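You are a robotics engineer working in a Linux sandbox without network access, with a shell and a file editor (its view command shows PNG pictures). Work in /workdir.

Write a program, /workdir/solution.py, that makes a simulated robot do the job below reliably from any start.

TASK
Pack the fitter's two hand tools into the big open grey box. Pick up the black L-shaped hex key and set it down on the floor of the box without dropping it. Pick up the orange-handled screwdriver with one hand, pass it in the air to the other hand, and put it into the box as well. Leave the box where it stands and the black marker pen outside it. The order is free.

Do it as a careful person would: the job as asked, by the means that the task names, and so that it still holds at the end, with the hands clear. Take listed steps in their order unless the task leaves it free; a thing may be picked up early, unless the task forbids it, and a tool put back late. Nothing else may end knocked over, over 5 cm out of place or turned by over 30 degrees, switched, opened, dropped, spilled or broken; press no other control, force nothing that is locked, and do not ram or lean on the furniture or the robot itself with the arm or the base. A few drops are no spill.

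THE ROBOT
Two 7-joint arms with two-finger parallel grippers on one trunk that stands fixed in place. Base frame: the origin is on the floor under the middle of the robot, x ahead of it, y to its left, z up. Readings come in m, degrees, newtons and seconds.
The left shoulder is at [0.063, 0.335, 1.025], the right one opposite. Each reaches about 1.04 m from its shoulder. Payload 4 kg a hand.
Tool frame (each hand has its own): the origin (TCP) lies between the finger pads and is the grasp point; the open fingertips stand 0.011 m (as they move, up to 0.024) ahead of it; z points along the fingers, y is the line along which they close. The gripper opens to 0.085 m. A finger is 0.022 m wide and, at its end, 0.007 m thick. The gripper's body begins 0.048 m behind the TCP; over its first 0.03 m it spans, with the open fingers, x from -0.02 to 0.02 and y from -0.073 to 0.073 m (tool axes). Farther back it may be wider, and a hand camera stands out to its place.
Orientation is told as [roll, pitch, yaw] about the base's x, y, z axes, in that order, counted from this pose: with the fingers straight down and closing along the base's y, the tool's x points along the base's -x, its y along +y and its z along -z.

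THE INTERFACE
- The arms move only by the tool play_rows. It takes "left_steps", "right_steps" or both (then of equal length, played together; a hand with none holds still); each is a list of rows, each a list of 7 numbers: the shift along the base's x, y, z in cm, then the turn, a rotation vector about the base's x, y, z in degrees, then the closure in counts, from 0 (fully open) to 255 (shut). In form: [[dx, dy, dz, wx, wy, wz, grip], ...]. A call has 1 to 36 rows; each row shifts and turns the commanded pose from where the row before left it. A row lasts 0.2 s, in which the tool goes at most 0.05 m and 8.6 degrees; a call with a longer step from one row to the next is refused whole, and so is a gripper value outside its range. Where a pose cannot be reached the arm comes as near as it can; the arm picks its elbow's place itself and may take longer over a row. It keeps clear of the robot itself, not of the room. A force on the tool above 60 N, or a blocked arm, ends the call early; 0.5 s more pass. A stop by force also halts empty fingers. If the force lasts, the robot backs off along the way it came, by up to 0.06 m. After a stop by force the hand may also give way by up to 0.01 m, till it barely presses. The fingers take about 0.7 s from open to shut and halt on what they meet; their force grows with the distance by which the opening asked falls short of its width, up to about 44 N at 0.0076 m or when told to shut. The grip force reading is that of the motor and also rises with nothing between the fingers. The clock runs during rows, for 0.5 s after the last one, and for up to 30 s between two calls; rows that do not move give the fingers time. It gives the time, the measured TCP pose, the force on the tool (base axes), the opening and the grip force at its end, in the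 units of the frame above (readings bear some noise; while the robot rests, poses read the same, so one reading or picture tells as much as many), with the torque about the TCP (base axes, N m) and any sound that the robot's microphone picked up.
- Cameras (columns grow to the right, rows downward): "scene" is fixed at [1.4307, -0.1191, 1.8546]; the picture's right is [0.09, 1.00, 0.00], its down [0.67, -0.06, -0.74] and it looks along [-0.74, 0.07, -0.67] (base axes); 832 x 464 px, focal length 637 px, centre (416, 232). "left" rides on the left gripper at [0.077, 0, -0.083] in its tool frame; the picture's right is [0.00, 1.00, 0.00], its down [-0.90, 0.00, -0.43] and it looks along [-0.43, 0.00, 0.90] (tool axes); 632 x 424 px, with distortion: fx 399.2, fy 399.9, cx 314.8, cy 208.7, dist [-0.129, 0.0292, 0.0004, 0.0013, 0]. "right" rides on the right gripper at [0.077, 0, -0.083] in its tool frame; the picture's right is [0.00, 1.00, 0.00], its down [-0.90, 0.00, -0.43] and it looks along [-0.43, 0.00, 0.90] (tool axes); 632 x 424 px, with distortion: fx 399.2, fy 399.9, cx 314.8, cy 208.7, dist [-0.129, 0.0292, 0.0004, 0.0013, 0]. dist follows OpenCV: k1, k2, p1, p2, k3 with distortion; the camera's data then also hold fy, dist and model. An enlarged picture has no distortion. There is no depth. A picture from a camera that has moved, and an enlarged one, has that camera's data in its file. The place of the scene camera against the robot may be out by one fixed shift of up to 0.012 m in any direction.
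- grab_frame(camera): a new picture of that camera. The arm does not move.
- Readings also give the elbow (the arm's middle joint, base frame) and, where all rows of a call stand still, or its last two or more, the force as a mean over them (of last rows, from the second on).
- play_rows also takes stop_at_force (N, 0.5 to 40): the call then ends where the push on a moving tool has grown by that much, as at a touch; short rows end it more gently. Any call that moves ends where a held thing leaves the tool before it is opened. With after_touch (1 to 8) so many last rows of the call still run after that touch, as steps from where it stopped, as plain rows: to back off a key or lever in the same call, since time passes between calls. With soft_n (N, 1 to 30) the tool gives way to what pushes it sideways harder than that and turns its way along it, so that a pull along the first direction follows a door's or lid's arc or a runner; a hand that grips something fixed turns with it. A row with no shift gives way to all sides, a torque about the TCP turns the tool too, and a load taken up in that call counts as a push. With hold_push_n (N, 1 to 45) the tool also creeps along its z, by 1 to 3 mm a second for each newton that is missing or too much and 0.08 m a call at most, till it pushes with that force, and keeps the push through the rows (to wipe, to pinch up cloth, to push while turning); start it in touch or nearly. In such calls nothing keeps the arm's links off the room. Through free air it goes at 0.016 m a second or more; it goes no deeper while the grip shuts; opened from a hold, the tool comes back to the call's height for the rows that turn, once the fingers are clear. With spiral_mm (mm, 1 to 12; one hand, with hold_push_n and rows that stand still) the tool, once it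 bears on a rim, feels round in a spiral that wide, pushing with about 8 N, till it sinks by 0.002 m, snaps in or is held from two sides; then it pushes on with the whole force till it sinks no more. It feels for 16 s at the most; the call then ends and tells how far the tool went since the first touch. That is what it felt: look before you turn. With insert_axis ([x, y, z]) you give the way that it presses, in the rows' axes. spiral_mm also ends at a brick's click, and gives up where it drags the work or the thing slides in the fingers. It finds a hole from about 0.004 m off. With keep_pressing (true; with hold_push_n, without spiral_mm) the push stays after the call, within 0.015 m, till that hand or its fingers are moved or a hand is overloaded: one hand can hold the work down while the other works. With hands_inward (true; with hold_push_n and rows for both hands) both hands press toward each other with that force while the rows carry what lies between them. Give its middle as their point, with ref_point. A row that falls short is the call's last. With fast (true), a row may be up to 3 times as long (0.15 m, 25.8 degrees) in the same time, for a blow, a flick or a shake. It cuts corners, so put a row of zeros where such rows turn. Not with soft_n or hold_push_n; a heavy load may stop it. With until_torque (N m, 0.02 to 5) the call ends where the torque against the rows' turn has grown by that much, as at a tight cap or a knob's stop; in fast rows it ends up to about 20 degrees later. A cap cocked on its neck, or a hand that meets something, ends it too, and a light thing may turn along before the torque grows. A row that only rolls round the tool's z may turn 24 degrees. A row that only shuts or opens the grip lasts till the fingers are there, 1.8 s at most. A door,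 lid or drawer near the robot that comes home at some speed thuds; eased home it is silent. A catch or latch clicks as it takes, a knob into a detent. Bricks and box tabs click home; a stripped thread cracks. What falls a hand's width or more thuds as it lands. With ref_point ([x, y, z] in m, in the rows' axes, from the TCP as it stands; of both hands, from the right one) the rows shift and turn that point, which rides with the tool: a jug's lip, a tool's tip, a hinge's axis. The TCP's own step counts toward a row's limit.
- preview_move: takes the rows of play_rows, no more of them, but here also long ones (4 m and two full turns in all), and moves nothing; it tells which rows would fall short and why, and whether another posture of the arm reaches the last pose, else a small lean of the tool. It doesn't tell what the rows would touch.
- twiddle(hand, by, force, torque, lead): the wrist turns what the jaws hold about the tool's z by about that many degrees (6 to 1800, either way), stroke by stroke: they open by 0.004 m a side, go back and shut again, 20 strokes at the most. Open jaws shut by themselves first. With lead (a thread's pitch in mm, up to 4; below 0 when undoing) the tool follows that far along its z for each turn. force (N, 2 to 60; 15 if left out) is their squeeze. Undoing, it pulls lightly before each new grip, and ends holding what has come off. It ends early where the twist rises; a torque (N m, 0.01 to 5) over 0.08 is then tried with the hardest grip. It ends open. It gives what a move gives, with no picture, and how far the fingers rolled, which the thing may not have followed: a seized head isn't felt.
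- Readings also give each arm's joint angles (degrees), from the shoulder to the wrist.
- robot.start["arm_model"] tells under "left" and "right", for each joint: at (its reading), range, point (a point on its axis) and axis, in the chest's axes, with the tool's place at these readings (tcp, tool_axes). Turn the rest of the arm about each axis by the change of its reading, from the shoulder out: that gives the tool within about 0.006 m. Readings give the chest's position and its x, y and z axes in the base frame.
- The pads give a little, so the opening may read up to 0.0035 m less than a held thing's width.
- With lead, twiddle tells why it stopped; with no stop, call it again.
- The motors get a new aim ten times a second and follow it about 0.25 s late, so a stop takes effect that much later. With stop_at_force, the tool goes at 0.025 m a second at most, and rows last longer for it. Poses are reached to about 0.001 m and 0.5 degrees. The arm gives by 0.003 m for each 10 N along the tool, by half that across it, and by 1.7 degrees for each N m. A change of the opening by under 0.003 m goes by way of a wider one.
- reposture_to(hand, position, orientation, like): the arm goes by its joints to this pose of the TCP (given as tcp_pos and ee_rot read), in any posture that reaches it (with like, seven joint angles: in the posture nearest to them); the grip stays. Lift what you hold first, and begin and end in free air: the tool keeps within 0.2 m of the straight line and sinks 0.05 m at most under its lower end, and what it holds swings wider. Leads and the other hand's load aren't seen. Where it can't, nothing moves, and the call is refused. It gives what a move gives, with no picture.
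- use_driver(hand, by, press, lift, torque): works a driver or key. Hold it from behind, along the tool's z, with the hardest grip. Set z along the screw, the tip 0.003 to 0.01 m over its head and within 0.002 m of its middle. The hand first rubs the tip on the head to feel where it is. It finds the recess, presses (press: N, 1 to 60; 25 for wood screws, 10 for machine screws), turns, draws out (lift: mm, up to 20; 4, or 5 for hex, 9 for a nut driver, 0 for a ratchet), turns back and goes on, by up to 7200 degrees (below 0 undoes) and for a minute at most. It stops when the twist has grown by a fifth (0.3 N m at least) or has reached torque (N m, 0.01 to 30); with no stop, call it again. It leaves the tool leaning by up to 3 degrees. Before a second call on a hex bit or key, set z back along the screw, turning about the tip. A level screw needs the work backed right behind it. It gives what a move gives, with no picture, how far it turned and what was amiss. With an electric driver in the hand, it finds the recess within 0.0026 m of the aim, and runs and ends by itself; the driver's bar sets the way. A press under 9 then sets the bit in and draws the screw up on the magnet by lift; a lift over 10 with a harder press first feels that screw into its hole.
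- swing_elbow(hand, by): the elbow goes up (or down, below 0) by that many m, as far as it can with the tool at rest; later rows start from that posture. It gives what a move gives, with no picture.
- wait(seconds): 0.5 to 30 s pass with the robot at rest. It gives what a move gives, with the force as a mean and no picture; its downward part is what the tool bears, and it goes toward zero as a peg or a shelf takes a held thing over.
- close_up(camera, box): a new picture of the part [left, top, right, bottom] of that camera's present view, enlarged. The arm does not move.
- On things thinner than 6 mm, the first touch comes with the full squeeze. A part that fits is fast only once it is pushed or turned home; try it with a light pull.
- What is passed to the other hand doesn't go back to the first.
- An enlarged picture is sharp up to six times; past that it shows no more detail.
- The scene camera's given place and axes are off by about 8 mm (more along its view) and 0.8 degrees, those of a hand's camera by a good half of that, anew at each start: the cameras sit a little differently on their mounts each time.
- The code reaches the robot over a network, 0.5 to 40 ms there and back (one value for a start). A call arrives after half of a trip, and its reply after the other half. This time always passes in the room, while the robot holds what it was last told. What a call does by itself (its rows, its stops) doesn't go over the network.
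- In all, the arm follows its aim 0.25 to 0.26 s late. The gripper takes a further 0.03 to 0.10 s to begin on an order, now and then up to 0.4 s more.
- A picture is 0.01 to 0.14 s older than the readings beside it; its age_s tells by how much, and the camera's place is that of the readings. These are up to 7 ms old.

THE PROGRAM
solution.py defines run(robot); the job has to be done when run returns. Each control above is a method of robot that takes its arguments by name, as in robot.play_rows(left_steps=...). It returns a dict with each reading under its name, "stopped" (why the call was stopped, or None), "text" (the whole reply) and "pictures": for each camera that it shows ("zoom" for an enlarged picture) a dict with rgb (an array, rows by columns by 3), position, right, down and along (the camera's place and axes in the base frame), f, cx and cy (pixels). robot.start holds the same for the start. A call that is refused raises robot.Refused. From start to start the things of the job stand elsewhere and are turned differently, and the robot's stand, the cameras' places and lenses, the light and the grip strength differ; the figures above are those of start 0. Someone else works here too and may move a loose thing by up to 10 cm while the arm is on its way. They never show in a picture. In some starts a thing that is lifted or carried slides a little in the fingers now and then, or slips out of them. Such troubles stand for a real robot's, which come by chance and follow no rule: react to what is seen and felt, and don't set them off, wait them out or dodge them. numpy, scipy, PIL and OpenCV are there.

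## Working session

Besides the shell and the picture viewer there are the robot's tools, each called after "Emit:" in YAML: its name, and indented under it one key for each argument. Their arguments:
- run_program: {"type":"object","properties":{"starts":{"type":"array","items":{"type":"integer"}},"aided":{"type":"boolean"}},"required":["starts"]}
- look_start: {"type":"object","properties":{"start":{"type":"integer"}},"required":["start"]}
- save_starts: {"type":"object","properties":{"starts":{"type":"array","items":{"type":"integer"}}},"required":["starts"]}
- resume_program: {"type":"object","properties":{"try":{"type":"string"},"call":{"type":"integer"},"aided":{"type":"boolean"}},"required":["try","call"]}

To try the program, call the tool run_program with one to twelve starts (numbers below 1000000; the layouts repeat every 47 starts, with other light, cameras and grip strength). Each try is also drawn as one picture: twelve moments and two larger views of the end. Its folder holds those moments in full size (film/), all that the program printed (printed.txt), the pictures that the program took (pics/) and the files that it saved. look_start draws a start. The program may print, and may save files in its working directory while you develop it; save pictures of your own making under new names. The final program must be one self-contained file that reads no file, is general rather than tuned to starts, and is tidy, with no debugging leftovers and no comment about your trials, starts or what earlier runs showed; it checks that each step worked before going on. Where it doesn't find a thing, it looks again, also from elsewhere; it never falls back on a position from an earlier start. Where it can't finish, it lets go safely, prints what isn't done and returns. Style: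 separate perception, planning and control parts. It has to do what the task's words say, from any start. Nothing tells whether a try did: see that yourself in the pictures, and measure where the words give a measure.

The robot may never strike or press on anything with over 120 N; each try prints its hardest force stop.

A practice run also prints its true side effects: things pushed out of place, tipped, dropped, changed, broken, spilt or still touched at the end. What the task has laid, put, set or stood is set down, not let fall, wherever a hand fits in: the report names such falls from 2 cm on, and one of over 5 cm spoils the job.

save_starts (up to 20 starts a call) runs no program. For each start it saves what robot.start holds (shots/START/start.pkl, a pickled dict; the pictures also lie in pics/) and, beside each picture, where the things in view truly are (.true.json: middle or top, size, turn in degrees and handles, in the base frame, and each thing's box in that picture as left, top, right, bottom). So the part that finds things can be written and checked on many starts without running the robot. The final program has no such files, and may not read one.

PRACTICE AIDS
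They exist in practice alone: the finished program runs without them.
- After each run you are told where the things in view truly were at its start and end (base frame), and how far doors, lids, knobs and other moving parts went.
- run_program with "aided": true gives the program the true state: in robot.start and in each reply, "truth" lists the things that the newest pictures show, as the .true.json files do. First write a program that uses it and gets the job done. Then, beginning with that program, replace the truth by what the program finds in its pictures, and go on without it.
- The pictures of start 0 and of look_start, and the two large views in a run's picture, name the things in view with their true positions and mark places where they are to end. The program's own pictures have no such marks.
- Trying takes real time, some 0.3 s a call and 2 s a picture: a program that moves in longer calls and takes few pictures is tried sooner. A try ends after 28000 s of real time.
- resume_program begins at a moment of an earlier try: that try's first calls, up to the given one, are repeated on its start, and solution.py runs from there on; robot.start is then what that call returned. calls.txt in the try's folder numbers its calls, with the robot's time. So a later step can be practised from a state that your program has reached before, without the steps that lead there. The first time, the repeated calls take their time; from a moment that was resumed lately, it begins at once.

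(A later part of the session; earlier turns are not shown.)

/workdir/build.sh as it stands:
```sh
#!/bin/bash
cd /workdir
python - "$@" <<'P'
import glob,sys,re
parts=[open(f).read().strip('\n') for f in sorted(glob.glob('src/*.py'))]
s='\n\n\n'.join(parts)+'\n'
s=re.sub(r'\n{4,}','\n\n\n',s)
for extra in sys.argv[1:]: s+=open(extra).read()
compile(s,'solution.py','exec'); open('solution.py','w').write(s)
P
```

```bash
cd /workdir; ls runs/043_start1073 runs/043_start1073/pics | tr '\n' ' '; sed -n 17,62p runs/043_start1073/calls.txt | cut -c1-200; cat src/40_control.py
```

```text
runs/043_start1073: calls.txt film film.png pics printed.txt solution.py  runs/043_start1073/pics: 000_left.json 000_left.png 000_right.json 000_right.png 000_scene.json 000_scene.png 001_scene.json 001_scene.png 006_left.json 006_left.png 008_left.json 008_left.png 012_right.json 012_right.png 015_right.json 015_right.png 019_right.json 019_right.png 021_right.json 021_right.png 024_right.json 024_right.png 029_left.json 029_left.png 036_left.json 036_left.png 043_scene.json 043_scene.png 049_left.json 049_left.png 052_left.json 052_left.png 059_left.json 059_left.png 067_scene.json 067_scene.png 076_left.json 076_left.png 080_left.json 080_left.png 084_right.json 084_right.png 090_right.json 090_right.png 099_right.json 099_right.png 100_left.json 100_left.png 113_scene.json 113_scene.png 121_left.json 121_left.png 122_scene.json 122_scene.png 124_left.json 124_left.png 17 41.0 s play_rows
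18 41.0 s grab_frame
19 58.0 s play_rows
20 64.0 s play_rows
21 64.0 s grab_frame
22 66.3 s play_rows
23 67.5 s play_rows
24 71.7 s play_rows
25 74.6 s play_rows
26 76.1 s play_rows
27 76.1 s grab_frame
28 77.3 s play_rows
29 78.8 s play_rows
30 81.1 s play_rows
31 85.9 s play_rows
32 85.9 s grab_frame
33 88.0 s play_rows
34 88.9 s play_rows
35 92.4 s play_rows
36 93.8 s play_rows
37 93.8 s grab_frame
38 100.0 s play_rows
39 100.0 s grab_frame
40 102.2 s play_rows
41 103.3 s play_rows
42 107.5 s play_rows
43 110.2 s play_rows
44 111.8 s play_rows
45 111.8 s grab_frame
46 113.0 s play_rows
47 114.3 s play_rows
48 116.6 s play_rows
49 124.9 s play_rows
50 126.3 s play_rows
51 126.3 s grab_frame
52 134.7 s play_rows
53 138.0 s play_rows
54 138.9 s play_rows
55 140.4 s play_rows
56 144.2 s play_rows
57 145.5 s play_rows
58 145.5 s grab_frame
59 149.2 s play_rows
60 152.1 s play_rows
61 152.1 s grab_frame
62 156.5 s play_rows
# =====================================================================================
# Control
# =====================================================================================

CLOSURES = (255, 245, 235, 225, 215, 200, 180, 150, 120, 90, 60, 30, 0)
GAPS = (0.0, 0.0023, 0.0063, 0.0105, 0.0134, 0.0182, 0.0255, 0.0352, 0.0451, 0.0555, 0.0652, 0.0754, 0.085)
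ROWS_PER_CALL = 36


class Controls:
    """The robot's moves and cameras, with its newest readings."""

    def __init__(self, robot):
        self.robot, self.now = robot, dict(robot.start)
        self.closure = dict.fromkeys(HANDS, 0)
        self.mounts = {}
        self.open_views = {hand: [self.view_in(robot.start, hand)] for hand in HANDS}

    def call(self, name, **arguments):
        try:
            reply = getattr(self.robot, name)(**arguments)
        except self.robot.Refused as refusal:
            raise Setback(f"the robot refused a call: {refusal}") from refusal
        self.now.update(reply)
        return reply

    def pose(self, hand):
        R = Rotation.from_euler("xyz", self.now[f"{hand}_ee_rot"], degrees=True).as_matrix() @ TOOL_DOWN
        return Pose(np.array(self.now[f"{hand}_tcp_pos"]), R)

    def posture(self, hand):
        return np.radians(self.now[f"{hand}_joint angles"])

    def gap(self, hand):
        return self.now[f"{hand}_finger_gap"]

    # ------------------------------------------------------------ cameras

    def view_in(self, reply, camera):
        if camera == "scene":
            return View(reply["pictures"][camera], camera)
        mount = self.mounts.get(camera, np.zeros(6))
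        return View(reply["pictures"][camera], camera, mount, self.pose(camera), self.gap(camera))

    def look(self, camera):
        view = self.view_in(self.call("grab_frame", camera=camera), camera)
        if camera in HANDS:
            other = other_hand(camera)
            view.hide(self.pose(other), hand_blocks(self.gap(other)))
            if self.closure[camera] == 0 and (len(self.open_views[camera]) < 6 or camera not in self.mounts):
                self.open_views[camera].append(view)
                self.calibrate(camera)
        return view

    def calibrate(self, hand):
        """Corrects the hand's camera, and its first views, by where its fingers appear in them."""
        mount = calibrate_mount(self.open_views[hand])
        if mount is not None:
            self.mounts[hand] = mount
            for view in self.open_views[hand]:
                view.pose = view.given.nudged(mount)

    # ------------------------------------------------------------ moves

    def play(self, hand, poses, **options):
        """Takes the tool through the poses, one a row. Returns why it was stopped, or None."""
        start = self.pose(hand)
        shift, rotvec = Pose(np.r_[[start.p], poses.p[:-1]], np.r_[[start.R], poses.R[:-1]]).way_to(poses)
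        rows = np.c_[100 * shift, np.degrees(rotvec), np.full(len(shift), self.closure[hand])]
        for first in range(0, len(rows), ROWS_PER_CALL):
            steps = {f"{hand}_steps": rows[first:first + ROWS_PER_CALL].tolist()}
            if self.call("play_rows", **steps, **options)["stopped"]:
                return self.now["stopped"]
        return None

    def straight(self, hand, goal, step=0.02, **options):
        """Moves on a straight line, by at most `step` a row."""
        start = self.pose(hand)
        shift, rotvec = start.way_to(goal)
        rows = max(np.linalg.norm(shift) / step, np.linalg.norm(rotvec) / 0.08)
        shares = eased(np.array([[0.0], [1.0]]), np.array([rows]))[1:]
        return self.play(hand, Pose(start.p + shares * shift, turn(shares * rotvec) @ start.R), **options)

    def miss(self, hand, goal):
        """How far the tool is from a pose; a turn counts as it moves a point 0.1 m away."""
        shift, rotvec = self.pose(hand).way_to(goal)
        return np.linalg.norm(shift) + 0.1 * np.linalg.norm(rotvec)

    def raise_elbow(self, hand, height):
        rise = float(height - self.now[f"{hand}_elbow"][2])
        if rise > 0.01:
            self.call("swing_elbow", hand=hand, by=rise)

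    def set_gap(self, hand, gap):
        """Opens or shuts the fingers to that gap; at zero they squeeze as hard as they can."""
        closure = int(round(np.interp(gap, GAPS, CLOSURES)))
        if closure != self.closure[hand]:
            self.closure[hand] = closure
            self.call("play_rows", **{f"{hand}_steps": [[0, 0, 0, 0, 0, 0, closure]]})

    def shut_on(self, hand, width):
        """Shuts the fingers. Returns whether they hold something about that wide."""
        self.set_gap(hand, 0)
        return 0.4 * width < self.gap(hand) < width + 0.008

    def come_to(self, hand, goal):
        """Moves slowly on a straight line and stops at any touch. Returns whether it got there."""
        return not self.straight(hand, goal, stop_at_force=5) and self.miss(hand, goal) < 0.006

    def feel_down(self, hand, goal, beyond):
        """Creeps to the goal and at most so far below it. Returns whether it touched something."""
        return self.straight(hand, goal.shifted(-beyond * UP), 0.0012, stop_at_force=3) is not None

    def bear_down(self, hand, force):
        """From a touch, goes on a millimetre at a time till the tool pushes down that hard."""
        rows = [[0, 0, sink, 0, 0, 0, self.closure[hand]] for sink in (-0.1, 0, 0, 0, 0)]
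        for _ in range(5):
            self.call("play_rows", **{f"{hand}_steps": rows})
            if self.now[f"{hand}_wrist_force"][2] > force:
                break
```

Emit:
run_program:
  starts: [1048,1049,1042,1045,1061,1075,1034,1035]

```text
start 1048: the program ran to its end; ended at 231 s after 80 calls; force stops 0; side effects: none; picture: runs/044_start1048/film.png
truly, at the start (base frame, m): hex key middle [0.465, -0.067, 0.802], turned 156.0 degrees; grey tote middle [0.939, 0.25, 0.89], turned 89.0 degrees; cross screwdriver middle [0.572, -0.363, 0.815], turned -131.0 degrees
truly, at the end (base frame, m): hex key middle [0.975, 0.286, 0.806], turned 180.0 degrees; grey tote middle [0.939, 0.25, 0.89], turned 89.0 degrees; cross screwdriver middle [0.958, 0.189, 0.817], turned -101.0 degrees; red tester probe middle [0.722, -0.47, 0.856], slid to 0.0 (shut 0.0, open 0.013); tester contact pin middle [0.722, -0.362, 0.854], slid to -0.0 (shut 0.0, open 0.004)
truly, parts that move: red tester probe slides from 0 (shut) to 13 (open) mm: 0 at the start, 0 to 0 on the way, 0 at the end; amber charger hood turns from 0 (shut) to 80 (open) degrees: -0 at the start, -0 to -0 on the way, -0 at the end; red charger probe slides from 0 (shut) to 13 (open) mm: 0 at the start, 0 to 0 on the way, 0 at the end; orange charge button slides from 0 (shut) to 3 (open) mm: -0 at the start, -0 to -0 on the way, -0 at the end; black charge dial turns from 0 (shut) to 90 (open) degrees: 0 at the start, 0 to 0 on the way, 0 at the end; tester contact pin slides from 0 (shut) to 4 (open) mm: -0 at the start, -0 to -0 on the way, -0 at the end; green test button slides from 0 (shut) to 3 (open) mm: -0 at the start, -0 to -0 on the way, -0 at the end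; charger contact pin slides from 0 (shut) to 4 (open) mm: -0 at the start, -0 to -0 on the way, -0 at the end
The hex key is packed.
The screwdriver is packed.

start 1049: the program ran to its end; ended at 219 s after 81 calls; force stops 0; side effects: none; picture: runs/044_start1049/film.png
truly, at the start (base frame, m): hex key middle [0.679, -0.319, 0.802], turned -61.0 degrees; grey tote middle [0.968, 0.081, 0.89], turned 5.0 degrees; cross screwdriver middle [0.578, -0.282, 0.815], turned -97.0 degrees
truly, at the end (base frame, m): hex key middle [0.949, 0.098, 0.806], turned -45.0 degrees; grey tote middle [0.968, 0.081, 0.89], turned 5.0 degrees; cross screwdriver middle [1.022, 0.092, 0.816], turned -33.0 degrees; red tester probe middle [0.772, -0.57, 0.856], slid to 0.0 (shut 0.0, open 0.013)
truly, parts that move: red tester probe slides from 0 (shut) to 13 (open) mm: 0 at the start, 0 to 0 on the way, 0 at the end; amber charger hood turns from 0 (shut) to 80 (open) degrees: -0 at the start, -0 to -0 on the way, -0 at the end; red charger probe slides from 0 (shut) to 13 (open) mm: 0 at the start, 0 to 0 on the way, 0 at the end; orange charge button slides from 0 (shut) to 3 (open) mm: -0 at the start, -0 to -0 on the way, -0 at the end; black charge dial turns from 0 (shut) to 90 (open) degrees: 0 at the start, 0 to 0 on the way, 0 at the end; green test button slides from 0 (shut) to 3 (open) mm: -0 at the start, -0 to -0 on the way, -0 at the end; tester contact pin slides from 0 (shut) to 4 (open) mm: -0 at the start, -0 to -0 on the way, -0 at the end; charger contact pin slides from 0 (shut) to 4 (open) mm: -0 at the start, -0 to -0 on the way, -0 at the end
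The hex key is packed.
The screwdriver is packed.

start 1042: the program ran to its end; ended at 231 s after 91 calls; force stops 0; side effects: none; picture: runs/044_start1042/film.png
truly, at the start (base frame, m): hex key middle [0.691, -0.079, 0.802], turned 24.0 degrees; grey tote middle [0.901, 0.159, 0.89], turned 168.0 degrees; cross screwdriver middle [0.593, -0.235, 0.815], turned 92.0 degrees
truly, at the end (base frame, m): hex key middle [0.87, 0.178, 0.806], turned -15.0 degrees; grey tote middle [0.901, 0.159, 0.89], turned 168.0 degrees; cross screwdriver middle [0.902, 0.114, 0.816], turned 11.0 degrees
truly, parts that move: orange charge button slides from 0 (shut) to 3 (open) mm: -0 at the start, -0 to -0 on the way, -0 at the end; red charger probe slides from 0 (shut) to 13 (open) mm: 0 at the start, 0 to 0 on the way, 0 at the end; amber charger hood turns from 0 (shut) to 80 (open) degrees: -0 at the start, -0 to -0 on the way, -0 at the end; red tester probe slides from 0 (shut) to 13 (open) mm: 0 at the start, 0 to 0 on the way, 0 at the end; black charge dial turns from 0 (shut) to 90 (open) degrees: 0 at the start, 0 to 0 on the way, 0 at the end; green test button slides from 0 (shut) to 3 (open) mm: -0 at the start, -0 to -0 on the way, -0 at the end; tester contact pin slides from 0 (shut) to 4 (open) mm: -0 at the start, -0 to -0 on the way, -0 at the end; charger contact pin slides from 0 (shut) to 4 (open) mm: -0 at the start, -0 to -0 on the way, -0 at the end
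Setback: the screwdriver isn't between the fingers.
The hex key is packed.
The screwdriver is packed.

start 1045: the program ran to its end; ended at 208 s after 82 calls; force stops 0; side effects: none; picture: runs/044_start1045/film.png
truly, at the start (base frame, m): hex key middle [0.601, -0.203, 0.802], turned 171.0 degrees; grey tote middle [0.915, 0.204, 0.89], turned -33.0 degrees; cross screwdriver middle [0.683, -0.39, 0.815], turned 115.0 degrees
truly, at the end (base frame, m): hex key middle [0.884, 0.225, 0.806], turned -165.0 degrees; grey tote middle [0.915, 0.204, 0.89], turned -33.0 degrees; cross screwdriver middle [0.97, 0.196, 0.816], turned 11.0 degrees
truly, parts that move: amber charger hood turns from 0 (shut) to 80 (open) degrees: -0 at the start, -0 to -0 on the way, -0 at the end; red tester probe slides from 0 (shut) to 13 (open) mm: 0 at the start, 0 to 0 on the way, 0 at the end; orange charge button slides from 0 (shut) to 3 (open) mm: -0 at the start, -0 to -0 on the way, -0 at the end; red charger probe slides from 0 (shut) to 13 (open) mm: 0 at the start, 0 to 0 on the way, 0 at the end; black charge dial turns from 0 (shut) to 90 (open) degrees: 0 at the start, 0 to 0 on the way, 0 at the end; tester contact pin slides from 0 (shut) to 4 (open) mm: -0 at the start, -0 to -0 on the way, -0 at the end; green test button slides from 0 (shut) to 3 (open) mm: -0 at the start, -0 to -0 on the way, -0 at the end; charger contact pin slides from 0 (shut) to 4 (open) mm: -0 at the start, -0 to -0 on the way, -0 at the end
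The hex key is packed.
The screwdriver is packed.

start 1061: the program ran to its end; ended at 234 s after 82 calls; force stops 0; side effects: none; picture: runs/044_start1061/film.png
truly, at the start (base frame, m): hex key middle [0.628, -0.485, 0.802], turned -95.0 degrees; grey tote middle [0.928, 0.093, 0.891], turned -133.0 degrees; cross screwdriver middle [0.597, -0.274, 0.815], turned -143.0 degrees
truly, at the end (base frame, m): hex key middle [0.892, 0.041, 0.808], turned -144.0 degrees; grey tote middle [0.928, 0.093, 0.891], turned -133.0 degrees; cross screwdriver middle [0.982, 0.048, 0.817], turned 28.0 degrees
truly, parts that move: orange charge button slides from 0 (shut) to 3 (open) mm: -0 at the start, -0 to -0 on the way, -0 at the end; red charger probe slides from 0 (shut) to 13 (open) mm: 0 at the start, 0 to 0 on the way, 0 at the end; amber charger hood turns from 0 (shut) to 80 (open) degrees: -0 at the start, -0 to -0 on the way, -0 at the end; red tester probe slides from 0 (shut) to 13 (open) mm: 0 at the start, 0 to 0 on the way, 0 at the end; black charge dial turns from 0 (shut) to 90 (open) degrees: 0 at the start, 0 to 0 on the way, 0 at the end; green test button slides from 0 (shut) to 3 (open) mm: -0 at the start, -0 to -0 on the way, -0 at the end; tester contact pin slides from 0 (shut) to 4 (open) mm: -0 at the start, -0 to -0 on the way, -0 at the end; charger contact pin slides from 0 (shut) to 4 (open) mm: -0 at the start, -0 to -0 on the way, -0 at the end
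The hex key is packed.
The screwdriver is packed.

start 1075: the program ran to its end; ended at 272 s after 107 calls; force stops 0; side effects: none; picture: runs/044_start1075/film.png
truly, at the start (base frame, m): hex key middle [0.824, 0.012, 0.802], turned 28.0 degrees; grey tote middle [0.972, 0.266, 0.89], turned 5.0 degrees; cross screwdriver middle [0.686, -0.253, 0.815], turned 103.0 degrees
truly, at the end (base frame, m): hex key middle [0.956, 0.304, 0.806], turned -15.0 degrees; grey tote middle [0.972, 0.266, 0.89], turned 5.0 degrees; cross screwdriver middle [1.024, 0.207, 0.816], turned -18.0 degrees
truly, parts that move: amber charger hood turns from 0 (shut) to 80 (open) degrees: -0 at the start, -0 to -0 on the way, -0 at the end; red tester probe slides from 0 (shut) to 13 (open) mm: 0 at the start, 0 to 0 on the way, 0 at the end; orange charge button slides from 0 (shut) to 3 (open) mm: -0 at the start, -0 to -0 on the way, -0 at the end; green test button slides from 0 (shut) to 3 (open) mm: -0 at the start, -0 to -0 on the way, -0 at the end; red charger probe slides from 0 (shut) to 13 (open) mm: 0 at the start, 0 to 0 on the way, 0 at the end; black charge dial turns from 0 (shut) to 90 (open) degrees: 0 at the start, 0 to 0 on the way, 0 at the end; tester contact pin slides from 0 (shut) to 4 (open) mm: -0 at the start, -0 to -0 on the way, -0 at the end; charger contact pin slides from 0 (shut) to 4 (open) mm: -0 at the start, -0 to -0 on the way, -0 at the end
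The hex key is packed.
The screwdriver is packed.

start 1034: the program ran to its end; ended at 252 s after 98 calls; force stops 0; side effects: none; picture: runs/044_start1034/film.png
truly, at the start (base frame, m): hex key middle [0.62, -0.122, 0.802], turned 160.0 degrees; grey tote middle [0.631, 0.15, 0.89], turned 0.0 degrees; cross screwdriver middle [0.55, -0.283, 0.815], turned -34.0 degrees
truly, at the end (base frame, m): hex key middle [0.62, 0.144, 0.806], turned 75.0 degrees; grey tote middle [0.631, 0.15, 0.89], turned 0.0 degrees; cross screwdriver middle [0.728, 0.155, 0.817], turned 65.0 degrees
truly, parts that move: red tester probe slides from 0 (shut) to 13 (open) mm: 0 at the start, 0 to 0 on the way, 0 at the end; amber charger hood turns from 0 (shut) to 80 (open) degrees: -0 at the start, -0 to -0 on the way, -0 at the end; red charger probe slides from 0 (shut) to 13 (open) mm: 0 at the start, 0 to 0 on the way, 0 at the end; orange charge button slides from 0 (shut) to 3 (open) mm: -0 at the start, -0 to -0 on the way, -0 at the end; black charge dial turns from 0 (shut) to 90 (open) degrees: 0 at the start, 0 to 0 on the way, 0 at the end; tester contact pin slides from 0 (shut) to 4 (open) mm: -0 at the start, -0 to -0 on the way, -0 at the end; green test button slides from 0 (shut) to 3 (open) mm: -0 at the start, -0 to -0 on the way, -0 at the end; charger contact pin slides from 0 (shut) to 4 (open) mm: -0 at the start, -0 to -0 on the way, -0 at the end
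Setback: the hex key isn't between the fingers.
The hex key is packed.
The screwdriver is packed.

start 1035: the program ran to its end; ended at 192 s after 77 calls; force stops 0; side effects: none; picture: runs/044_start1035/film.png
truly, at the start (base frame, m): hex key middle [0.669, -0.284, 0.802], turned 16.0 degrees; grey tote middle [0.712, 0.133, 0.89], turned -85.0 degrees; cross screwdriver middle [0.498, -0.318, 0.815], turned -102.0 degrees
truly, at the end (base frame, m): hex key middle [0.663, 0.066, 0.806], turned 46.0 degrees; grey tote middle [0.712, 0.133, 0.89], turned -85.0 degrees; cross screwdriver middle [0.736, 0.133, 0.817], turned -41.0 degrees; red tester probe middle [0.772, -0.57, 0.856], slid to 0.0 (shut 0.0, open 0.013)
truly, parts that move: amber charger hood turns from 0 (shut) to 80 (open) degrees: -0 at the start, -0 to -0 on the way, -0 at the end; orange charge button slides from 0 (shut) to 3 (open) mm: -0 at the start, -0 to -0 on the way, -0 at the end; red charger probe slides from 0 (shut) to 13 (open) mm: 0 at the start, 0 to 0 on the way, 0 at the end; black charge dial turns from 0 (shut) to 90 (open) degrees: 0 at the start, 0 to 0 on the way, 0 at the end; tester contact pin slides from 0 (shut) to 4 (open) mm: -0 at the start, -0 to -0 on the way, -0 at the end; red tester probe slides from 0 (shut) to 13 (open) mm: 0 at the start, 0 to 0 on the way, 0 at the end; charger contact pin slides from 0 (shut) to 4 (open) mm: -0 at the start, -0 to -0 on the way, -0 at the end; green test button slides from 0 (shut) to 3 (open) mm: -0 at the start, -0 to -0 on the way, -0 at the end
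The hex key is packed.
The screwdriver is packed.
```

Emit:
run_program:
  starts: [1036,1037,1038,1039,1040,1041,1043,1044]

```text
start 1036: the program ran to its end; ended at 203 s after 78 calls; force stops 0; side effects: none; picture: runs/045_start1036/film.png
truly, at the start (base frame, m): hex key middle [0.548, -0.167, 0.802], turned 75.0 degrees; grey tote middle [0.832, 0.169, 0.89], turned -12.0 degrees; cross screwdriver middle [0.632, -0.368, 0.815], turned -53.0 degrees
truly, at the end (base frame, m): hex key middle [0.755, 0.147, 0.806], turned 134.0 degrees; grey tote middle [0.832, 0.169, 0.89], turned -12.0 degrees; cross screwdriver middle [0.829, 0.167, 0.817], turned -71.0 degrees
truly, parts that move: amber charger hood turns from 0 (shut) to 80 (open) degrees: -0 at the start, -0 to -0 on the way, -0 at the end; red tester probe slides from 0 (shut) to 13 (open) mm: 0 at the start, 0 to 0 on the way, 0 at the end; orange charge button slides from 0 (shut) to 3 (open) mm: -0 at the start, -0 to -0 on the way, -0 at the end; red charger probe slides from 0 (shut) to 13 (open) mm: 0 at the start, 0 to 0 on the way, 0 at the end; black charge dial turns from 0 (shut) to 90 (open) degrees: 0 at the start, 0 to 0 on the way, 0 at the end; green test button slides from 0 (shut) to 3 (open) mm: -0 at the start, -0 to -0 on the way, -0 at the end; tester contact pin slides from 0 (shut) to 4 (open) mm: -0 at the start, -0 to -0 on the way, -0 at the end; charger contact pin slides from 0 (shut) to 4 (open) mm: -0 at the start, -0 to -0 on the way, -0 at the end
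The hex key is packed.
The screwdriver is packed.

start 1037: the program ran to its end; ended at 209 s after 82 calls; force stops 0; side effects: none; picture: runs/045_start1037/film.png
truly, at the start (base frame, m): hex key middle [0.546, -0.19, 0.802], turned 69.0 degrees; grey tote middle [0.734, 0.148, 0.89], turned 174.0 degrees; cross screwdriver middle [0.633, -0.351, 0.815], turned 153.0 degrees
truly, at the end (base frame, m): hex key middle [0.723, 0.14, 0.806], turned -166.0 degrees; grey tote middle [0.734, 0.148, 0.89], turned 174.0 degrees; cross screwdriver middle [0.725, 0.199, 0.816], turned -2.0 degrees; red tester probe middle [0.772, -0.57, 0.856], slid to 0.0 (shut 0.0, open 0.013)
truly, parts that move: red tester probe slides from 0 (shut) to 13 (open) mm: 0 at the start, 0 to 0 on the way, 0 at the end; amber charger hood turns from 0 (shut) to 80 (open) degrees: -0 at the start, -0 to -0 on the way, -0 at the end; red charger probe slides from 0 (shut) to 13 (open) mm: 0 at the start, 0 to 0 on the way, 0 at the end; orange charge button slides from 0 (shut) to 3 (open) mm: -0 at the start, -0 to -0 on the way, -0 at the end; black charge dial turns from 0 (shut) to 90 (open) degrees: 0 at the start, 0 to 0 on the way, 0 at the end; green test button slides from 0 (shut) to 3 (open) mm: -0 at the start, -0 to -0 on the way, -0 at the end; tester contact pin slides from 0 (shut) to 4 (open) mm: -0 at the start, -0 to -0 on the way, -0 at the end; charger contact pin slides from 0 (shut) to 4 (open) mm: -0 at the start, -0 to -0 on the way, -0 at the end
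The hex key is packed.
The screwdriver is packed.

start 1038: the program ran to its end; ended at 201 s after 90 calls; force stops 0; side effects: none; picture: runs/045_start1038/film.png
truly, at the start (base frame, m): hex key middle [0.628, -0.421, 0.802], turned 86.0 degrees; grey tote middle [0.619, 0.091, 0.89], turned 70.0 degrees; cross screwdriver middle [0.563, -0.411, 0.815], turned 86.0 degrees
truly, at the end (base frame, m): hex key middle [0.569, 0.043, 0.806], turned -31.0 degrees; grey tote middle [0.619, 0.091, 0.89], turned 70.0 degrees; cross screwdriver middle [0.648, 0.068, 0.816], turned -93.0 degrees; red tester probe middle [0.772, -0.57, 0.856], slid to 0.0 (shut 0.0, open 0.013)
truly, parts that move: amber charger hood turns from 0 (shut) to 80 (open) degrees: -0 at the start, -0 to -0 on the way, -0 at the end; red charger probe slides from 0 (shut) to 13 (open) mm: 0 at the start, 0 to 0 on the way, 0 at the end; orange charge button slides from 0 (shut) to 3 (open) mm: -0 at the start, -0 to -0 on the way, -0 at the end; black charge dial turns from 0 (shut) to 90 (open) degrees: 0 at the start, 0 to 0 on the way, 0 at the end; tester contact pin slides from 0 (shut) to 4 (open) mm: -0 at the start, -0 to -0 on the way, -0 at the end; red tester probe slides from 0 (shut) to 13 (open) mm: 0 at the start, 0 to 0 on the way, 0 at the end; charger contact pin slides from 0 (shut) to 4 (open) mm: -0 at the start, -0 to -0 on the way, -0 at the end; green test button slides from 0 (shut) to 3 (open) mm: -0 at the start, -0 to -0 on the way, -0 at the end
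A look was left out: the right arm didn't get where it was sent.
The hex key is packed.
The screwdriver is packed.

start 1039: the program ran to its end; ended at 203 s after 80 calls; force stops 0; side effects: none; picture: runs/045_start1039/film.png
truly, at the start (base frame, m): hex key middle [0.635, -0.203, 0.802], turned -27.0 degrees; grey tote middle [0.8, 0.27, 0.89], turned 0.0 degrees; cross screwdriver middle [0.602, -0.002, 0.815], turned 72.0 degrees
truly, at the end (base frame, m): hex key middle [0.789, 0.28, 0.806], turned 14.0 degrees; grey tote middle [0.8, 0.27, 0.89], turned 0.0 degrees; cross screwdriver middle [0.759, 0.308, 0.816], turned 27.0 degrees
truly, parts that move: amber charger hood turns from 0 (shut) to 80 (open) degrees: -0 at the start, -0 to -0 on the way, -0 at the end; orange charge button slides from 0 (shut) to 3 (open) mm: -0 at the start, -0 to -0 on the way, -0 at the end; red charger probe slides from 0 (shut) to 13 (open) mm: 0 at the start, 0 to 0 on the way, 0 at the end; black charge dial turns from 0 (shut) to 90 (open) degrees: 0 at the start, 0 to 0 on the way, 0 at the end; tester contact pin slides from 0 (shut) to 4 (open) mm: -0 at the start, -0 to -0 on the way, -0 at the end; red tester probe slides from 0 (shut) to 13 (open) mm: 0 at the start, 0 to 0 on the way, 0 at the end; green test button slides from 0 (shut) to 3 (open) mm: -0 at the start, -0 to -0 on the way, -0 at the end; charger contact pin slides from 0 (shut) to 4 (open) mm: -0 at the start, -0 to -0 on the way, -0 at the end
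The hex key is packed.
The screwdriver is packed.

start 1040: the program ran to its end; ended at 212 s after 89 calls; force stops 0; side effects: none; picture: runs/045_start1040/film.png
truly, at the start (base frame, m): hex key middle [0.636, -0.289, 0.802], turned 123.0 degrees; grey tote middle [0.687, 0.174, 0.89], turned -73.0 degrees; cross screwdriver middle [0.516, -0.236, 0.815], turned -94.0 degrees
truly, at the end (base frame, m): hex key middle [0.703, 0.176, 0.806], turned -120.0 degrees; grey tote middle [0.687, 0.174, 0.89], turned -73.0 degrees; cross screwdriver middle [0.631, 0.149, 0.817], turned -87.0 degrees
truly, parts that move: amber charger hood turns from 0 (shut) to 80 (open) degrees: -0 at the start, -0 to -0 on the way, -0 at the end; red charger probe slides from 0 (shut) to 13 (open) mm: 0 at the start, 0 to 0 on the way, 0 at the end; orange charge button slides from 0 (shut) to 3 (open) mm: -0 at the start, -0 to -0 on the way, -0 at the end; black charge dial turns from 0 (shut) to 90 (open) degrees: 0 at the start, 0 to 0 on the way, 0 at the end; tester contact pin slides from 0 (shut) to 4 (open) mm: -0 at the start, -0 to -0 on the way, -0 at the end; red tester probe slides from 0 (shut) to 13 (open) mm: 0 at the start, 0 to 0 on the way, 0 at the end; green test button slides from 0 (shut) to 3 (open) mm: -0 at the start, -0 to -0 on the way, -0 at the end; charger contact pin slides from 0 (shut) to 4 (open) mm: -0 at the start, -0 to -0 on the way, -0 at the end
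Setback: the screwdriver isn't between the fingers.
The hex key is packed.
The screwdriver is packed.

start 1041: the program ran to its end; ended at 200 s after 79 calls; force stops 0; side effects: none; picture: runs/045_start1041/film.png
truly, at the start (base frame, m): hex key middle [0.668, -0.075, 0.802], turned -151.0 degrees; grey tote middle [0.61, 0.153, 0.89], turned 7.0 degrees; cross screwdriver middle [0.474, -0.188, 0.815], turned -103.0 degrees
truly, at the end (base frame, m): hex key middle [0.621, 0.145, 0.806], turned -165.0 degrees; grey tote middle [0.61, 0.153, 0.89], turned 7.0 degrees; cross screwdriver middle [0.584, 0.216, 0.817], turned 34.0 degrees
truly, parts that move: red tester probe slides from 0 (shut) to 13 (open) mm: 0 at the start, 0 to 0 on the way, 0 at the end; orange charge button slides from 0 (shut) to 3 (open) mm: -0 at the start, -0 to -0 on the way, -0 at the end; amber charger hood turns from 0 (shut) to 80 (open) degrees: -0 at the start, -0 to -0 on the way, -0 at the end; red charger probe slides from 0 (shut) to 13 (open) mm: 0 at the start, 0 to 0 on the way, 0 at the end; black charge dial turns from 0 (shut) to 90 (open) degrees: 0 at the start, 0 to 0 on the way, 0 at the end; tester contact pin slides from 0 (shut) to 4 (open) mm: -0 at the start, -0 to -0 on the way, -0 at the end; green test button slides from 0 (shut) to 3 (open) mm: -0 at the start, -0 to -0 on the way, -0 at the end; charger contact pin slides from 0 (shut) to 4 (open) mm: -0 at the start, -0 to -0 on the way, -0 at the end
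The hex key is packed.
The screwdriver is packed.

start 1043: the program ran to its end; ended at 201 s after 77 calls; force stops 0; side effects: none; picture: runs/045_start1043/film.png
truly, at the start (base frame, m): hex key middle [0.665, -0.319, 0.802], turned 123.0 degrees; grey tote middle [0.768, 0.113, 0.89], turned -152.0 degrees; cross screwdriver middle [0.563, -0.333, 0.815], turned 97.0 degrees
truly, at the end (base frame, m): hex key middle [0.755, 0.111, 0.806], turned -75.0 degrees; grey tote middle [0.768, 0.113, 0.89], turned -152.0 degrees; cross screwdriver middle [0.673, 0.048, 0.816], turned -78.0 degrees; red tester probe middle [0.772, -0.57, 0.856], slid to 0.0 (shut 0.0, open 0.013)
truly, parts that move: red tester probe slides from 0 (shut) to 13 (open) mm: 0 at the start, 0 to 0 on the way, 0 at the end; amber charger hood turns from 0 (shut) to 80 (open) degrees: -0 at the start, -0 to -0 on the way, -0 at the end; red charger probe slides from 0 (shut) to 13 (open) mm: 0 at the start, 0 to 0 on the way, 0 at the end; orange charge button slides from 0 (shut) to 3 (open) mm: -0 at the start, -0 to -0 on the way, -0 at the end; black charge dial turns from 0 (shut) to 90 (open) degrees: 0 at the start, 0 to 0 on the way, 0 at the end; green test button slides from 0 (shut) to 3 (open) mm: -0 at the start, -0 to -0 on the way, -0 at the end; tester contact pin slides from 0 (shut) to 4 (open) mm: -0 at the start, -0 to -0 on the way, -0 at the end; charger contact pin slides from 0 (shut) to 4 (open) mm: -0 at the start, -0 to -0 on the way, -0 at the end
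The hex key is packed.
The screwdriver is packed.

start 1044: the program ran to its end; ended at 234 s after 92 calls; force stops 0; side effects: none; picture: runs/045_start1044/film.png
truly, at the start (base frame, m): hex key middle [0.52, -0.138, 0.802], turned -3.0 degrees; grey tote middle [0.785, 0.13, 0.89], turned 74.0 degrees; cross screwdriver middle [0.491, -0.406, 0.815], turned -44.0 degrees; amber charger hood middle [0.718, -0.227, 0.873], turned to -0.0 degrees (shut 0.0, open 80.0)
truly, at the end (base frame, m): hex key middle [0.824, 0.125, 0.806], turned 15.0 degrees; grey tote middle [0.785, 0.13, 0.89], turned 74.0 degrees; cross screwdriver middle [0.834, 0.195, 0.817], turned 34.0 degrees; orange charge button middle [0.72, -0.348, 0.845], slid to -0.0 (shut 0.0, open 0.003)
truly, parts that move: amber charger hood turns from 0 (shut) to 80 (open) degrees: -0 at the start, -0 to -0 on the way, -0 at the end; red tester probe slides from 0 (shut) to 13 (open) mm: 0 at the start, 0 to 0 on the way, 0 at the end; orange charge button slides from 0 (shut) to 3 (open) mm: -0 at the start, -0 to -0 on the way, -0 at the end; red charger probe slides from 0 (shut) to 13 (open) mm: 0 at the start, 0 to 0 on the way, 0 at the end; black charge dial turns from 0 (shut) to 90 (open) degrees: 0 at the start, 0 to 0 on the way, 0 at the end; tester contact pin slides from 0 (shut) to 4 (open) mm: -0 at the start, -0 to -0 on the way, -0 at the end; green test button slides from 0 (shut) to 3 (open) mm: -0 at the start, -0 to -0 on the way, -0 at the end; charger contact pin slides from 0 (shut) to 4 (open) mm: -0 at the start, -0 to -0 on the way, -0 at the end
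Setback: the left hand missed the hex key.
The hex key is packed.
The screwdriver is packed.
```

Emit:
run_program:
  starts: [1046,1047,1051,1052,1053,1054,1055,1056]

```text
start 1046: the program ran to its end; ended at 210 s after 83 calls; force stops 0; side effects: none; picture: runs/046_start1046/film.png
truly, at the start (base frame, m): hex key middle [0.628, -0.14, 0.802], turned 153.0 degrees; grey tote middle [0.547, 0.149, 0.89], turned -93.0 degrees; cross screwdriver middle [0.486, -0.31, 0.815], turned -83.0 degrees
truly, at the end (base frame, m): hex key middle [0.536, 0.124, 0.806], turned -134.0 degrees; grey tote middle [0.547, 0.149, 0.89], turned -93.0 degrees; cross screwdriver middle [0.528, 0.197, 0.817], turned -131.0 degrees; red tester probe middle [0.722, -0.57, 0.856], slid to 0.0 (shut 0.0, open 0.013); orange charge button middle [0.72, -0.348, 0.845], slid to -0.0 (shut 0.0, open 0.003)
truly, parts that move: red tester probe slides from 0 (shut) to 13 (open) mm: 0 at the start, 0 to 0 on the way, 0 at the end; orange charge button slides from 0 (shut) to 3 (open) mm: -0 at the start, -0 to -0 on the way, -0 at the end; amber charger hood turns from 0 (shut) to 80 (open) degrees: -0 at the start, -0 to -0 on the way, -0 at the end; red charger probe slides from 0 (shut) to 13 (open) mm: 0 at the start, 0 to 0 on the way, 0 at the end; black charge dial turns from 0 (shut) to 90 (open) degrees: 0 at the start, 0 to 0 on the way, 0 at the end; tester contact pin slides from 0 (shut) to 4 (open) mm: -0 at the start, -0 to -0 on the way, -0 at the end; green test button slides from 0 (shut) to 3 (open) mm: -0 at the start, -0 to -0 on the way, -0 at the end; charger contact pin slides from 0 (shut) to 4 (open) mm: -0 at the start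, -0 to -0 on the way, -0 at the end
Setback: the right hand met something on its way to the screwdriver.
The hex key is packed.
The screwdriver is packed.

start 1047: the program ran to its end; ended at 201 s after 78 calls; force stops 0; side effects: none; picture: runs/046_start1047/film.png
truly, at the start (base frame, m): hex key middle [0.668, -0.115, 0.802], turned -60.0 degrees; grey tote middle [0.848, 0.178, 0.89], turned -3.0 degrees; cross screwdriver middle [0.576, -0.423, 0.815], turned 79.0 degrees
truly, at the end (base frame, m): hex key middle [0.776, 0.226, 0.806], turned -40.0 degrees; grey tote middle [0.848, 0.178, 0.89], turned -3.0 degrees; cross screwdriver middle [0.857, 0.123, 0.816], turned -3.0 degrees; red tester probe middle [0.772, -0.52, 0.856], slid to 0.0 (shut 0.0, open 0.013)
truly, parts that move: red tester probe slides from 0 (shut) to 13 (open) mm: 0 at the start, 0 to 0 on the way, 0 at the end; amber charger hood turns from 0 (shut) to 80 (open) degrees: -0 at the start, -0 to -0 on the way, -0 at the end; red charger probe slides from 0 (shut) to 13 (open) mm: 0 at the start, 0 to 0 on the way, 0 at the end; orange charge button slides from 0 (shut) to 3 (open) mm: -0 at the start, -0 to -0 on the way, -0 at the end; black charge dial turns from 0 (shut) to 90 (open) degrees: 0 at the start, 0 to 0 on the way, 0 at the end; green test button slides from 0 (shut) to 3 (open) mm: -0 at the start, -0 to -0 on the way, -0 at the end; tester contact pin slides from 0 (shut) to 4 (open) mm: -0 at the start, -0 to -0 on the way, -0 at the end; charger contact pin slides from 0 (shut) to 4 (open) mm: -0 at the start, -0 to -0 on the way, -0 at the end
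The hex key is packed.
The screwdriver is packed.

start 1051: the program ran to its end; ended at 207 s after 83 calls; force stops 0; side effects: none; picture: runs/046_start1051/film.png
truly, at the start (base frame, m): hex key middle [0.699, 0.014, 0.802], turned 135.0 degrees; grey tote middle [0.854, 0.275, 0.89], turned -8.0 degrees; cross screwdriver middle [0.573, -0.175, 0.815], turned 160.0 degrees
truly, at the end (base frame, m): hex key middle [0.797, 0.28, 0.806], turned -150.0 degrees; grey tote middle [0.854, 0.275, 0.89], turned -8.0 degrees; cross screwdriver middle [0.884, 0.26, 0.816], turned 25.0 degrees; red tester probe middle [0.772, -0.47, 0.856], slid to 0.0 (shut 0.0, open 0.013)
truly, parts that move: red tester probe slides from 0 (shut) to 13 (open) mm: 0 at the start, 0 to 0 on the way, 0 at the end; amber charger hood turns from 0 (shut) to 80 (open) degrees: -0 at the start, -0 to -0 on the way, -0 at the end; red charger probe slides from 0 (shut) to 13 (open) mm: 0 at the start, 0 to 0 on the way, 0 at the end; orange charge button slides from 0 (shut) to 3 (open) mm: -0 at the start, -0 to -0 on the way, -0 at the end; green test button slides from 0 (shut) to 3 (open) mm: -0 at the start, -0 to -0 on the way, -0 at the end; black charge dial turns from 0 (shut) to 90 (open) degrees: 0 at the start, 0 to 0 on the way, 0 at the end; tester contact pin slides from 0 (shut) to 4 (open) mm: -0 at the start, -0 to -0 on the way, -0 at the end; charger contact pin slides from 0 (shut) to 4 (open) mm: -0 at the start, -0 to -0 on the way, -0 at the end
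The hex key is packed.
The screwdriver is packed.

start 1052: the program ran to its end; ended at 223 s after 92 calls; force stops 0; side effects: none; picture: runs/046_start1052/film.png
truly, at the start (base frame, m): hex key middle [0.575, -0.162, 0.802], turned -175.0 degrees; grey tote middle [0.812, 0.144, 0.89], turned -175.0 degrees; cross screwdriver middle [0.585, -0.48, 0.815], turned 17.0 degrees
truly, at the end (base frame, m): hex key middle [0.766, 0.153, 0.806], turned 165.0 degrees; grey tote middle [0.812, 0.144, 0.89], turned -175.0 degrees; cross screwdriver middle [0.825, 0.08, 0.816], turned -18.0 degrees; red tester probe middle [0.772, -0.52, 0.856], slid to 0.0 (shut 0.0, open 0.013)
truly, parts that move: red tester probe slides from 0 (shut) to 13 (open) mm: 0 at the start, 0 to 0 on the way, 0 at the end; amber charger hood turns from 0 (shut) to 80 (open) degrees: -0 at the start, -0 to -0 on the way, -0 at the end; red charger probe slides from 0 (shut) to 13 (open) mm: 0 at the start, 0 to 0 on the way, 0 at the end; orange charge button slides from 0 (shut) to 3 (open) mm: -0 at the start, -0 to -0 on the way, -0 at the end; black charge dial turns from 0 (shut) to 90 (open) degrees: 0 at the start, 0 to 0 on the way, 0 at the end; green test button slides from 0 (shut) to 3 (open) mm: -0 at the start, -0 to -0 on the way, -0 at the end; tester contact pin slides from 0 (shut) to 4 (open) mm: -0 at the start, -0 to -0 on the way, -0 at the end; charger contact pin slides from 0 (shut) to 4 (open) mm: -0 at the start, -0 to -0 on the way, -0 at the end
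Setback: the screwdriver isn't between the fingers.
The hex key is packed.
The screwdriver is packed.

start 1053: the program ran to its end; ended at 197 s after 78 calls; force stops 0; side effects: none; picture: runs/046_start1053/film.png
truly, at the start (base frame, m): hex key middle [0.597, 0.011, 0.802], turned -29.0 degrees; grey tote middle [0.7, 0.231, 0.89], turned 0.0 degrees; cross screwdriver middle [0.519, -0.292, 0.815], turned -155.0 degrees
truly, at the end (base frame, m): hex key middle [0.682, 0.247, 0.806], turned -60.0 degrees; grey tote middle [0.7, 0.231, 0.89], turned 0.0 degrees; cross screwdriver middle [0.662, 0.189, 0.817], turned -25.0 degrees
truly, parts that move: red tester probe slides from 0 (shut) to 13 (open) mm: 0 at the start, 0 to 0 on the way, 0 at the end; amber charger hood turns from 0 (shut) to 80 (open) degrees: -0 at the start, -0 to -0 on the way, -0 at the end; red charger probe slides from 0 (shut) to 13 (open) mm: 0 at the start, 0 to 0 on the way, 0 at the end; orange charge button slides from 0 (shut) to 3 (open) mm: -0 at the start, -0 to -0 on the way, -0 at the end; tester contact pin slides from 0 (shut) to 4 (open) mm: -0 at the start, -0 to -0 on the way, -0 at the end; black charge dial turns from 0 (shut) to 90 (open) degrees: 0 at the start, 0 to 0 on the way, 0 at the end; green test button slides from 0 (shut) to 3 (open) mm: -0 at the start, -0 to -0 on the way, -0 at the end; charger contact pin slides from 0 (shut) to 4 (open) mm: -0 at the start, -0 to -0 on the way, -0 at the end
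The hex key is packed.
The screwdriver is packed.

start 1054: the program ran to its end; ended at 209 s after 82 calls; force stops 0; side effects: none; picture: runs/046_start1054/film.png
truly, at the start (base frame, m): hex key middle [0.534, -0.01, 0.802], turned -149.0 degrees; grey tote middle [0.648, 0.251, 0.89], turned -175.0 degrees; cross screwdriver middle [0.616, -0.219, 0.815], turned 56.0 degrees
truly, at the end (base frame, m): hex key middle [0.63, 0.252, 0.806], turned 30.0 degrees; grey tote middle [0.648, 0.251, 0.89], turned -175.0 degrees; cross screwdriver middle [0.601, 0.279, 0.816], turned 28.0 degrees; red tester probe middle [0.722, -0.47, 0.856], slid to 0.0 (shut 0.0, open 0.013); tester contact pin middle [0.722, -0.362, 0.854], slid to -0.0 (shut 0.0, open 0.004)
truly, parts that move: red tester probe slides from 0 (shut) to 13 (open) mm: 0 at the start, 0 to 0 on the way, 0 at the end; amber charger hood turns from 0 (shut) to 80 (open) degrees: -0 at the start, -0 to -0 on the way, -0 at the end; red charger probe slides from 0 (shut) to 13 (open) mm: 0 at the start, 0 to 0 on the way, 0 at the end; orange charge button slides from 0 (shut) to 3 (open) mm: -0 at the start, -0 to -0 on the way, -0 at the end; green test button slides from 0 (shut) to 3 (open) mm: -0 at the start, -0 to -0 on the way, -0 at the end; black charge dial turns from 0 (shut) to 90 (open) degrees: 0 at the start, 0 to 0 on the way, 0 at the end; tester contact pin slides from 0 (shut) to 4 (open) mm: -0 at the start, -0 to -0 on the way, -0 at the end; charger contact pin slides from 0 (shut) to 4 (open) mm: -0 at the start, -0 to -0 on the way, -0 at the end
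The hex key is packed.
The screwdriver is packed.

start 1055: the program ran to its end; ended at 186 s after 76 calls; force stops 0; side effects: none; picture: runs/046_start1055/film.png
truly, at the start (base frame, m): hex key middle [0.644, -0.273, 0.802], turned 111.0 degrees; grey tote middle [0.614, 0.209, 0.89], turned 22.0 degrees; cross screwdriver middle [0.525, -0.22, 0.815], turned -93.0 degrees
truly, at the end (base frame, m): hex key middle [0.589, 0.165, 0.806], turned 116.0 degrees; grey tote middle [0.614, 0.209, 0.89], turned 22.0 degrees; cross screwdriver middle [0.687, 0.231, 0.817], turned -26.0 degrees; red tester probe middle [0.722, -0.47, 0.856], slid to 0.0 (shut 0.0, open 0.013); tester contact pin middle [0.722, -0.362, 0.854], slid to -0.0 (shut 0.0, open 0.004)
truly, parts that move: red tester probe slides from 0 (shut) to 13 (open) mm: 0 at the start, 0 to 0 on the way, 0 at the end; amber charger hood turns from 0 (shut) to 80 (open) degrees: -0 at the start, -0 to -0 on the way, -0 at the end; red charger probe slides from 0 (shut) to 13 (open) mm: 0 at the start, 0 to 0 on the way, 0 at the end; orange charge button slides from 0 (shut) to 3 (open) mm: -0 at the start, -0 to -0 on the way, -0 at the end; green test button slides from 0 (shut) to 3 (open) mm: -0 at the start, -0 to -0 on the way, -0 at the end; black charge dial turns from 0 (shut) to 90 (open) degrees: 0 at the start, 0 to 0 on the way, 0 at the end; tester contact pin slides from 0 (shut) to 4 (open) mm: -0 at the start, -0 to -0 on the way, -0 at the end; charger contact pin slides from 0 (shut) to 4 (open) mm: -0 at the start, -0 to -0 on the way, -0 at the end
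The hex key is packed.
The screwdriver is packed.

start 1056: the program ran to its end; ended at 184 s after 75 calls; force stops 0; side effects: none; picture: runs/046_start1056/film.png
truly, at the start (base frame, m): hex key middle [0.671, -0.232, 0.802], turned -8.0 degrees; grey tote middle [0.718, 0.175, 0.89], turned 80.0 degrees; cross screwdriver middle [0.539, -0.176, 0.815], turned 86.0 degrees
truly, at the end (base frame, m): hex key middle [0.704, 0.156, 0.806], turned 30.0 degrees; grey tote middle [0.718, 0.175, 0.89], turned 80.0 degrees; cross screwdriver middle [0.737, 0.24, 0.816], turned 27.0 degrees
truly, parts that move: red tester probe slides from 0 (shut) to 13 (open) mm: 0 at the start, 0 to 0 on the way, 0 at the end; amber charger hood turns from 0 (shut) to 80 (open) degrees: -0 at the start, -0 to -0 on the way, -0 at the end; red charger probe slides from 0 (shut) to 13 (open) mm: 0 at the start, 0 to 0 on the way, 0 at the end; orange charge button slides from 0 (shut) to 3 (open) mm: -0 at the start, -0 to -0 on the way, -0 at the end; black charge dial turns from 0 (shut) to 90 (open) degrees: 0 at the start, 0 to 0 on the way, 0 at the end; tester contact pin slides from 0 (shut) to 4 (open) mm: -0 at the start, -0 to -0 on the way, -0 at the end; green test button slides from 0 (shut) to 3 (open) mm: -0 at the start, -0 to -0 on the way, -0 at the end; charger contact pin slides from 0 (shut) to 4 (open) mm: -0 at the start, -0 to -0 on the way, -0 at the end
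The hex key is packed.
The screwdriver is packed.
```

```bash
cd /workdir; cp solution.py /tmp/clean_043.py; ./build.sh dev/debug.py
```

```text
(no output)
```

Emit:
run_program:
  starts: [1038,1046]
  aided: true

```text
start 1038: the program ran to its end; ended at 192 s after 79 calls; force stops 0; side effects: none; picture: runs/047_start1038/film.png
truly, at the start (base frame, m): hex key middle [0.628, -0.421, 0.802], turned 86.0 degrees; grey tote middle [0.619, 0.091, 0.89], turned 70.0 degrees; cross screwdriver middle [0.563, -0.411, 0.815], turned 86.0 degrees
truly, at the end (base frame, m): hex key middle [0.57, 0.043, 0.806], turned -30.0 degrees; grey tote middle [0.619, 0.091, 0.89], turned 70.0 degrees; cross screwdriver middle [0.647, 0.068, 0.816], turned -94.0 degrees; red tester probe middle [0.772, -0.57, 0.856], slid to 0.0 (shut 0.0, open 0.013)
truly, parts that move: amber charger hood turns from 0 (shut) to 80 (open) degrees: -0 at the start, -0 to -0 on the way, -0 at the end; red charger probe slides from 0 (shut) to 13 (open) mm: 0 at the start, 0 to 0 on the way, 0 at the end; tester contact pin slides from 0 (shut) to 4 (open) mm: -0 at the start, -0 to -0 on the way, -0 at the end; orange charge button slides from 0 (shut) to 3 (open) mm: -0 at the start, -0 to -0 on the way, -0 at the end; black charge dial turns from 0 (shut) to 90 (open) degrees: 0 at the start, 0 to 0 on the way, 0 at the end; red tester probe slides from 0 (shut) to 13 (open) mm: 0 at the start, 0 to 0 on the way, 0 at the end; charger contact pin slides from 0 (shut) to 4 (open) mm: -0 at the start, -0 to -0 on the way, -0 at the end; green test button slides from 0 (shut) to 3 (open) mm: -0 at the start, -0 to -0 on the way, -0 at the end
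The hex key is packed.
The screwdriver is packed.

start 1046: the program ran to its end; ended at 196 s after 75 calls; force stops 0; side effects: none; picture: runs/047_start1046/film.png
truly, at the start (base frame, m): hex key middle [0.628, -0.14, 0.802], turned 153.0 degrees; grey tote middle [0.547, 0.149, 0.89], turned -93.0 degrees; cross screwdriver middle [0.486, -0.31, 0.815], turned -83.0 degrees
truly, at the end (base frame, m): hex key middle [0.538, 0.123, 0.806], turned -135.0 degrees; grey tote middle [0.547, 0.149, 0.89], turned -93.0 degrees; cross screwdriver middle [0.529, 0.194, 0.817], turned -130.0 degrees; orange charge button middle [0.72, -0.348, 0.845], slid to -0.0 (shut 0.0, open 0.003)
truly, parts that move: red tester probe slides from 0 (shut) to 13 (open) mm: 0 at the start, 0 to 0 on the way, 0 at the end; orange charge button slides from 0 (shut) to 3 (open) mm: -0 at the start, -0 to -0 on the way, -0 at the end; amber charger hood turns from 0 (shut) to 80 (open) degrees: -0 at the start, -0 to -0 on the way, -0 at the end; red charger probe slides from 0 (shut) to 13 (open) mm: 0 at the start, 0 to 0 on the way, 0 at the end; black charge dial turns from 0 (shut) to 90 (open) degrees: 0 at the start, 0 to 0 on the way, 0 at the end; tester contact pin slides from 0 (shut) to 4 (open) mm: -0 at the start, -0 to -0 on the way, -0 at the end; green test button slides from 0 (shut) to 3 (open) mm: -0 at the start, -0 to -0 on the way, -0 at the end; charger contact pin slides from 0 (shut) to 4 (open) mm: -0 at the start, -0 to -0 on the way, -0 at the end
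The hex key is packed.
The screwdriver is packed.
```

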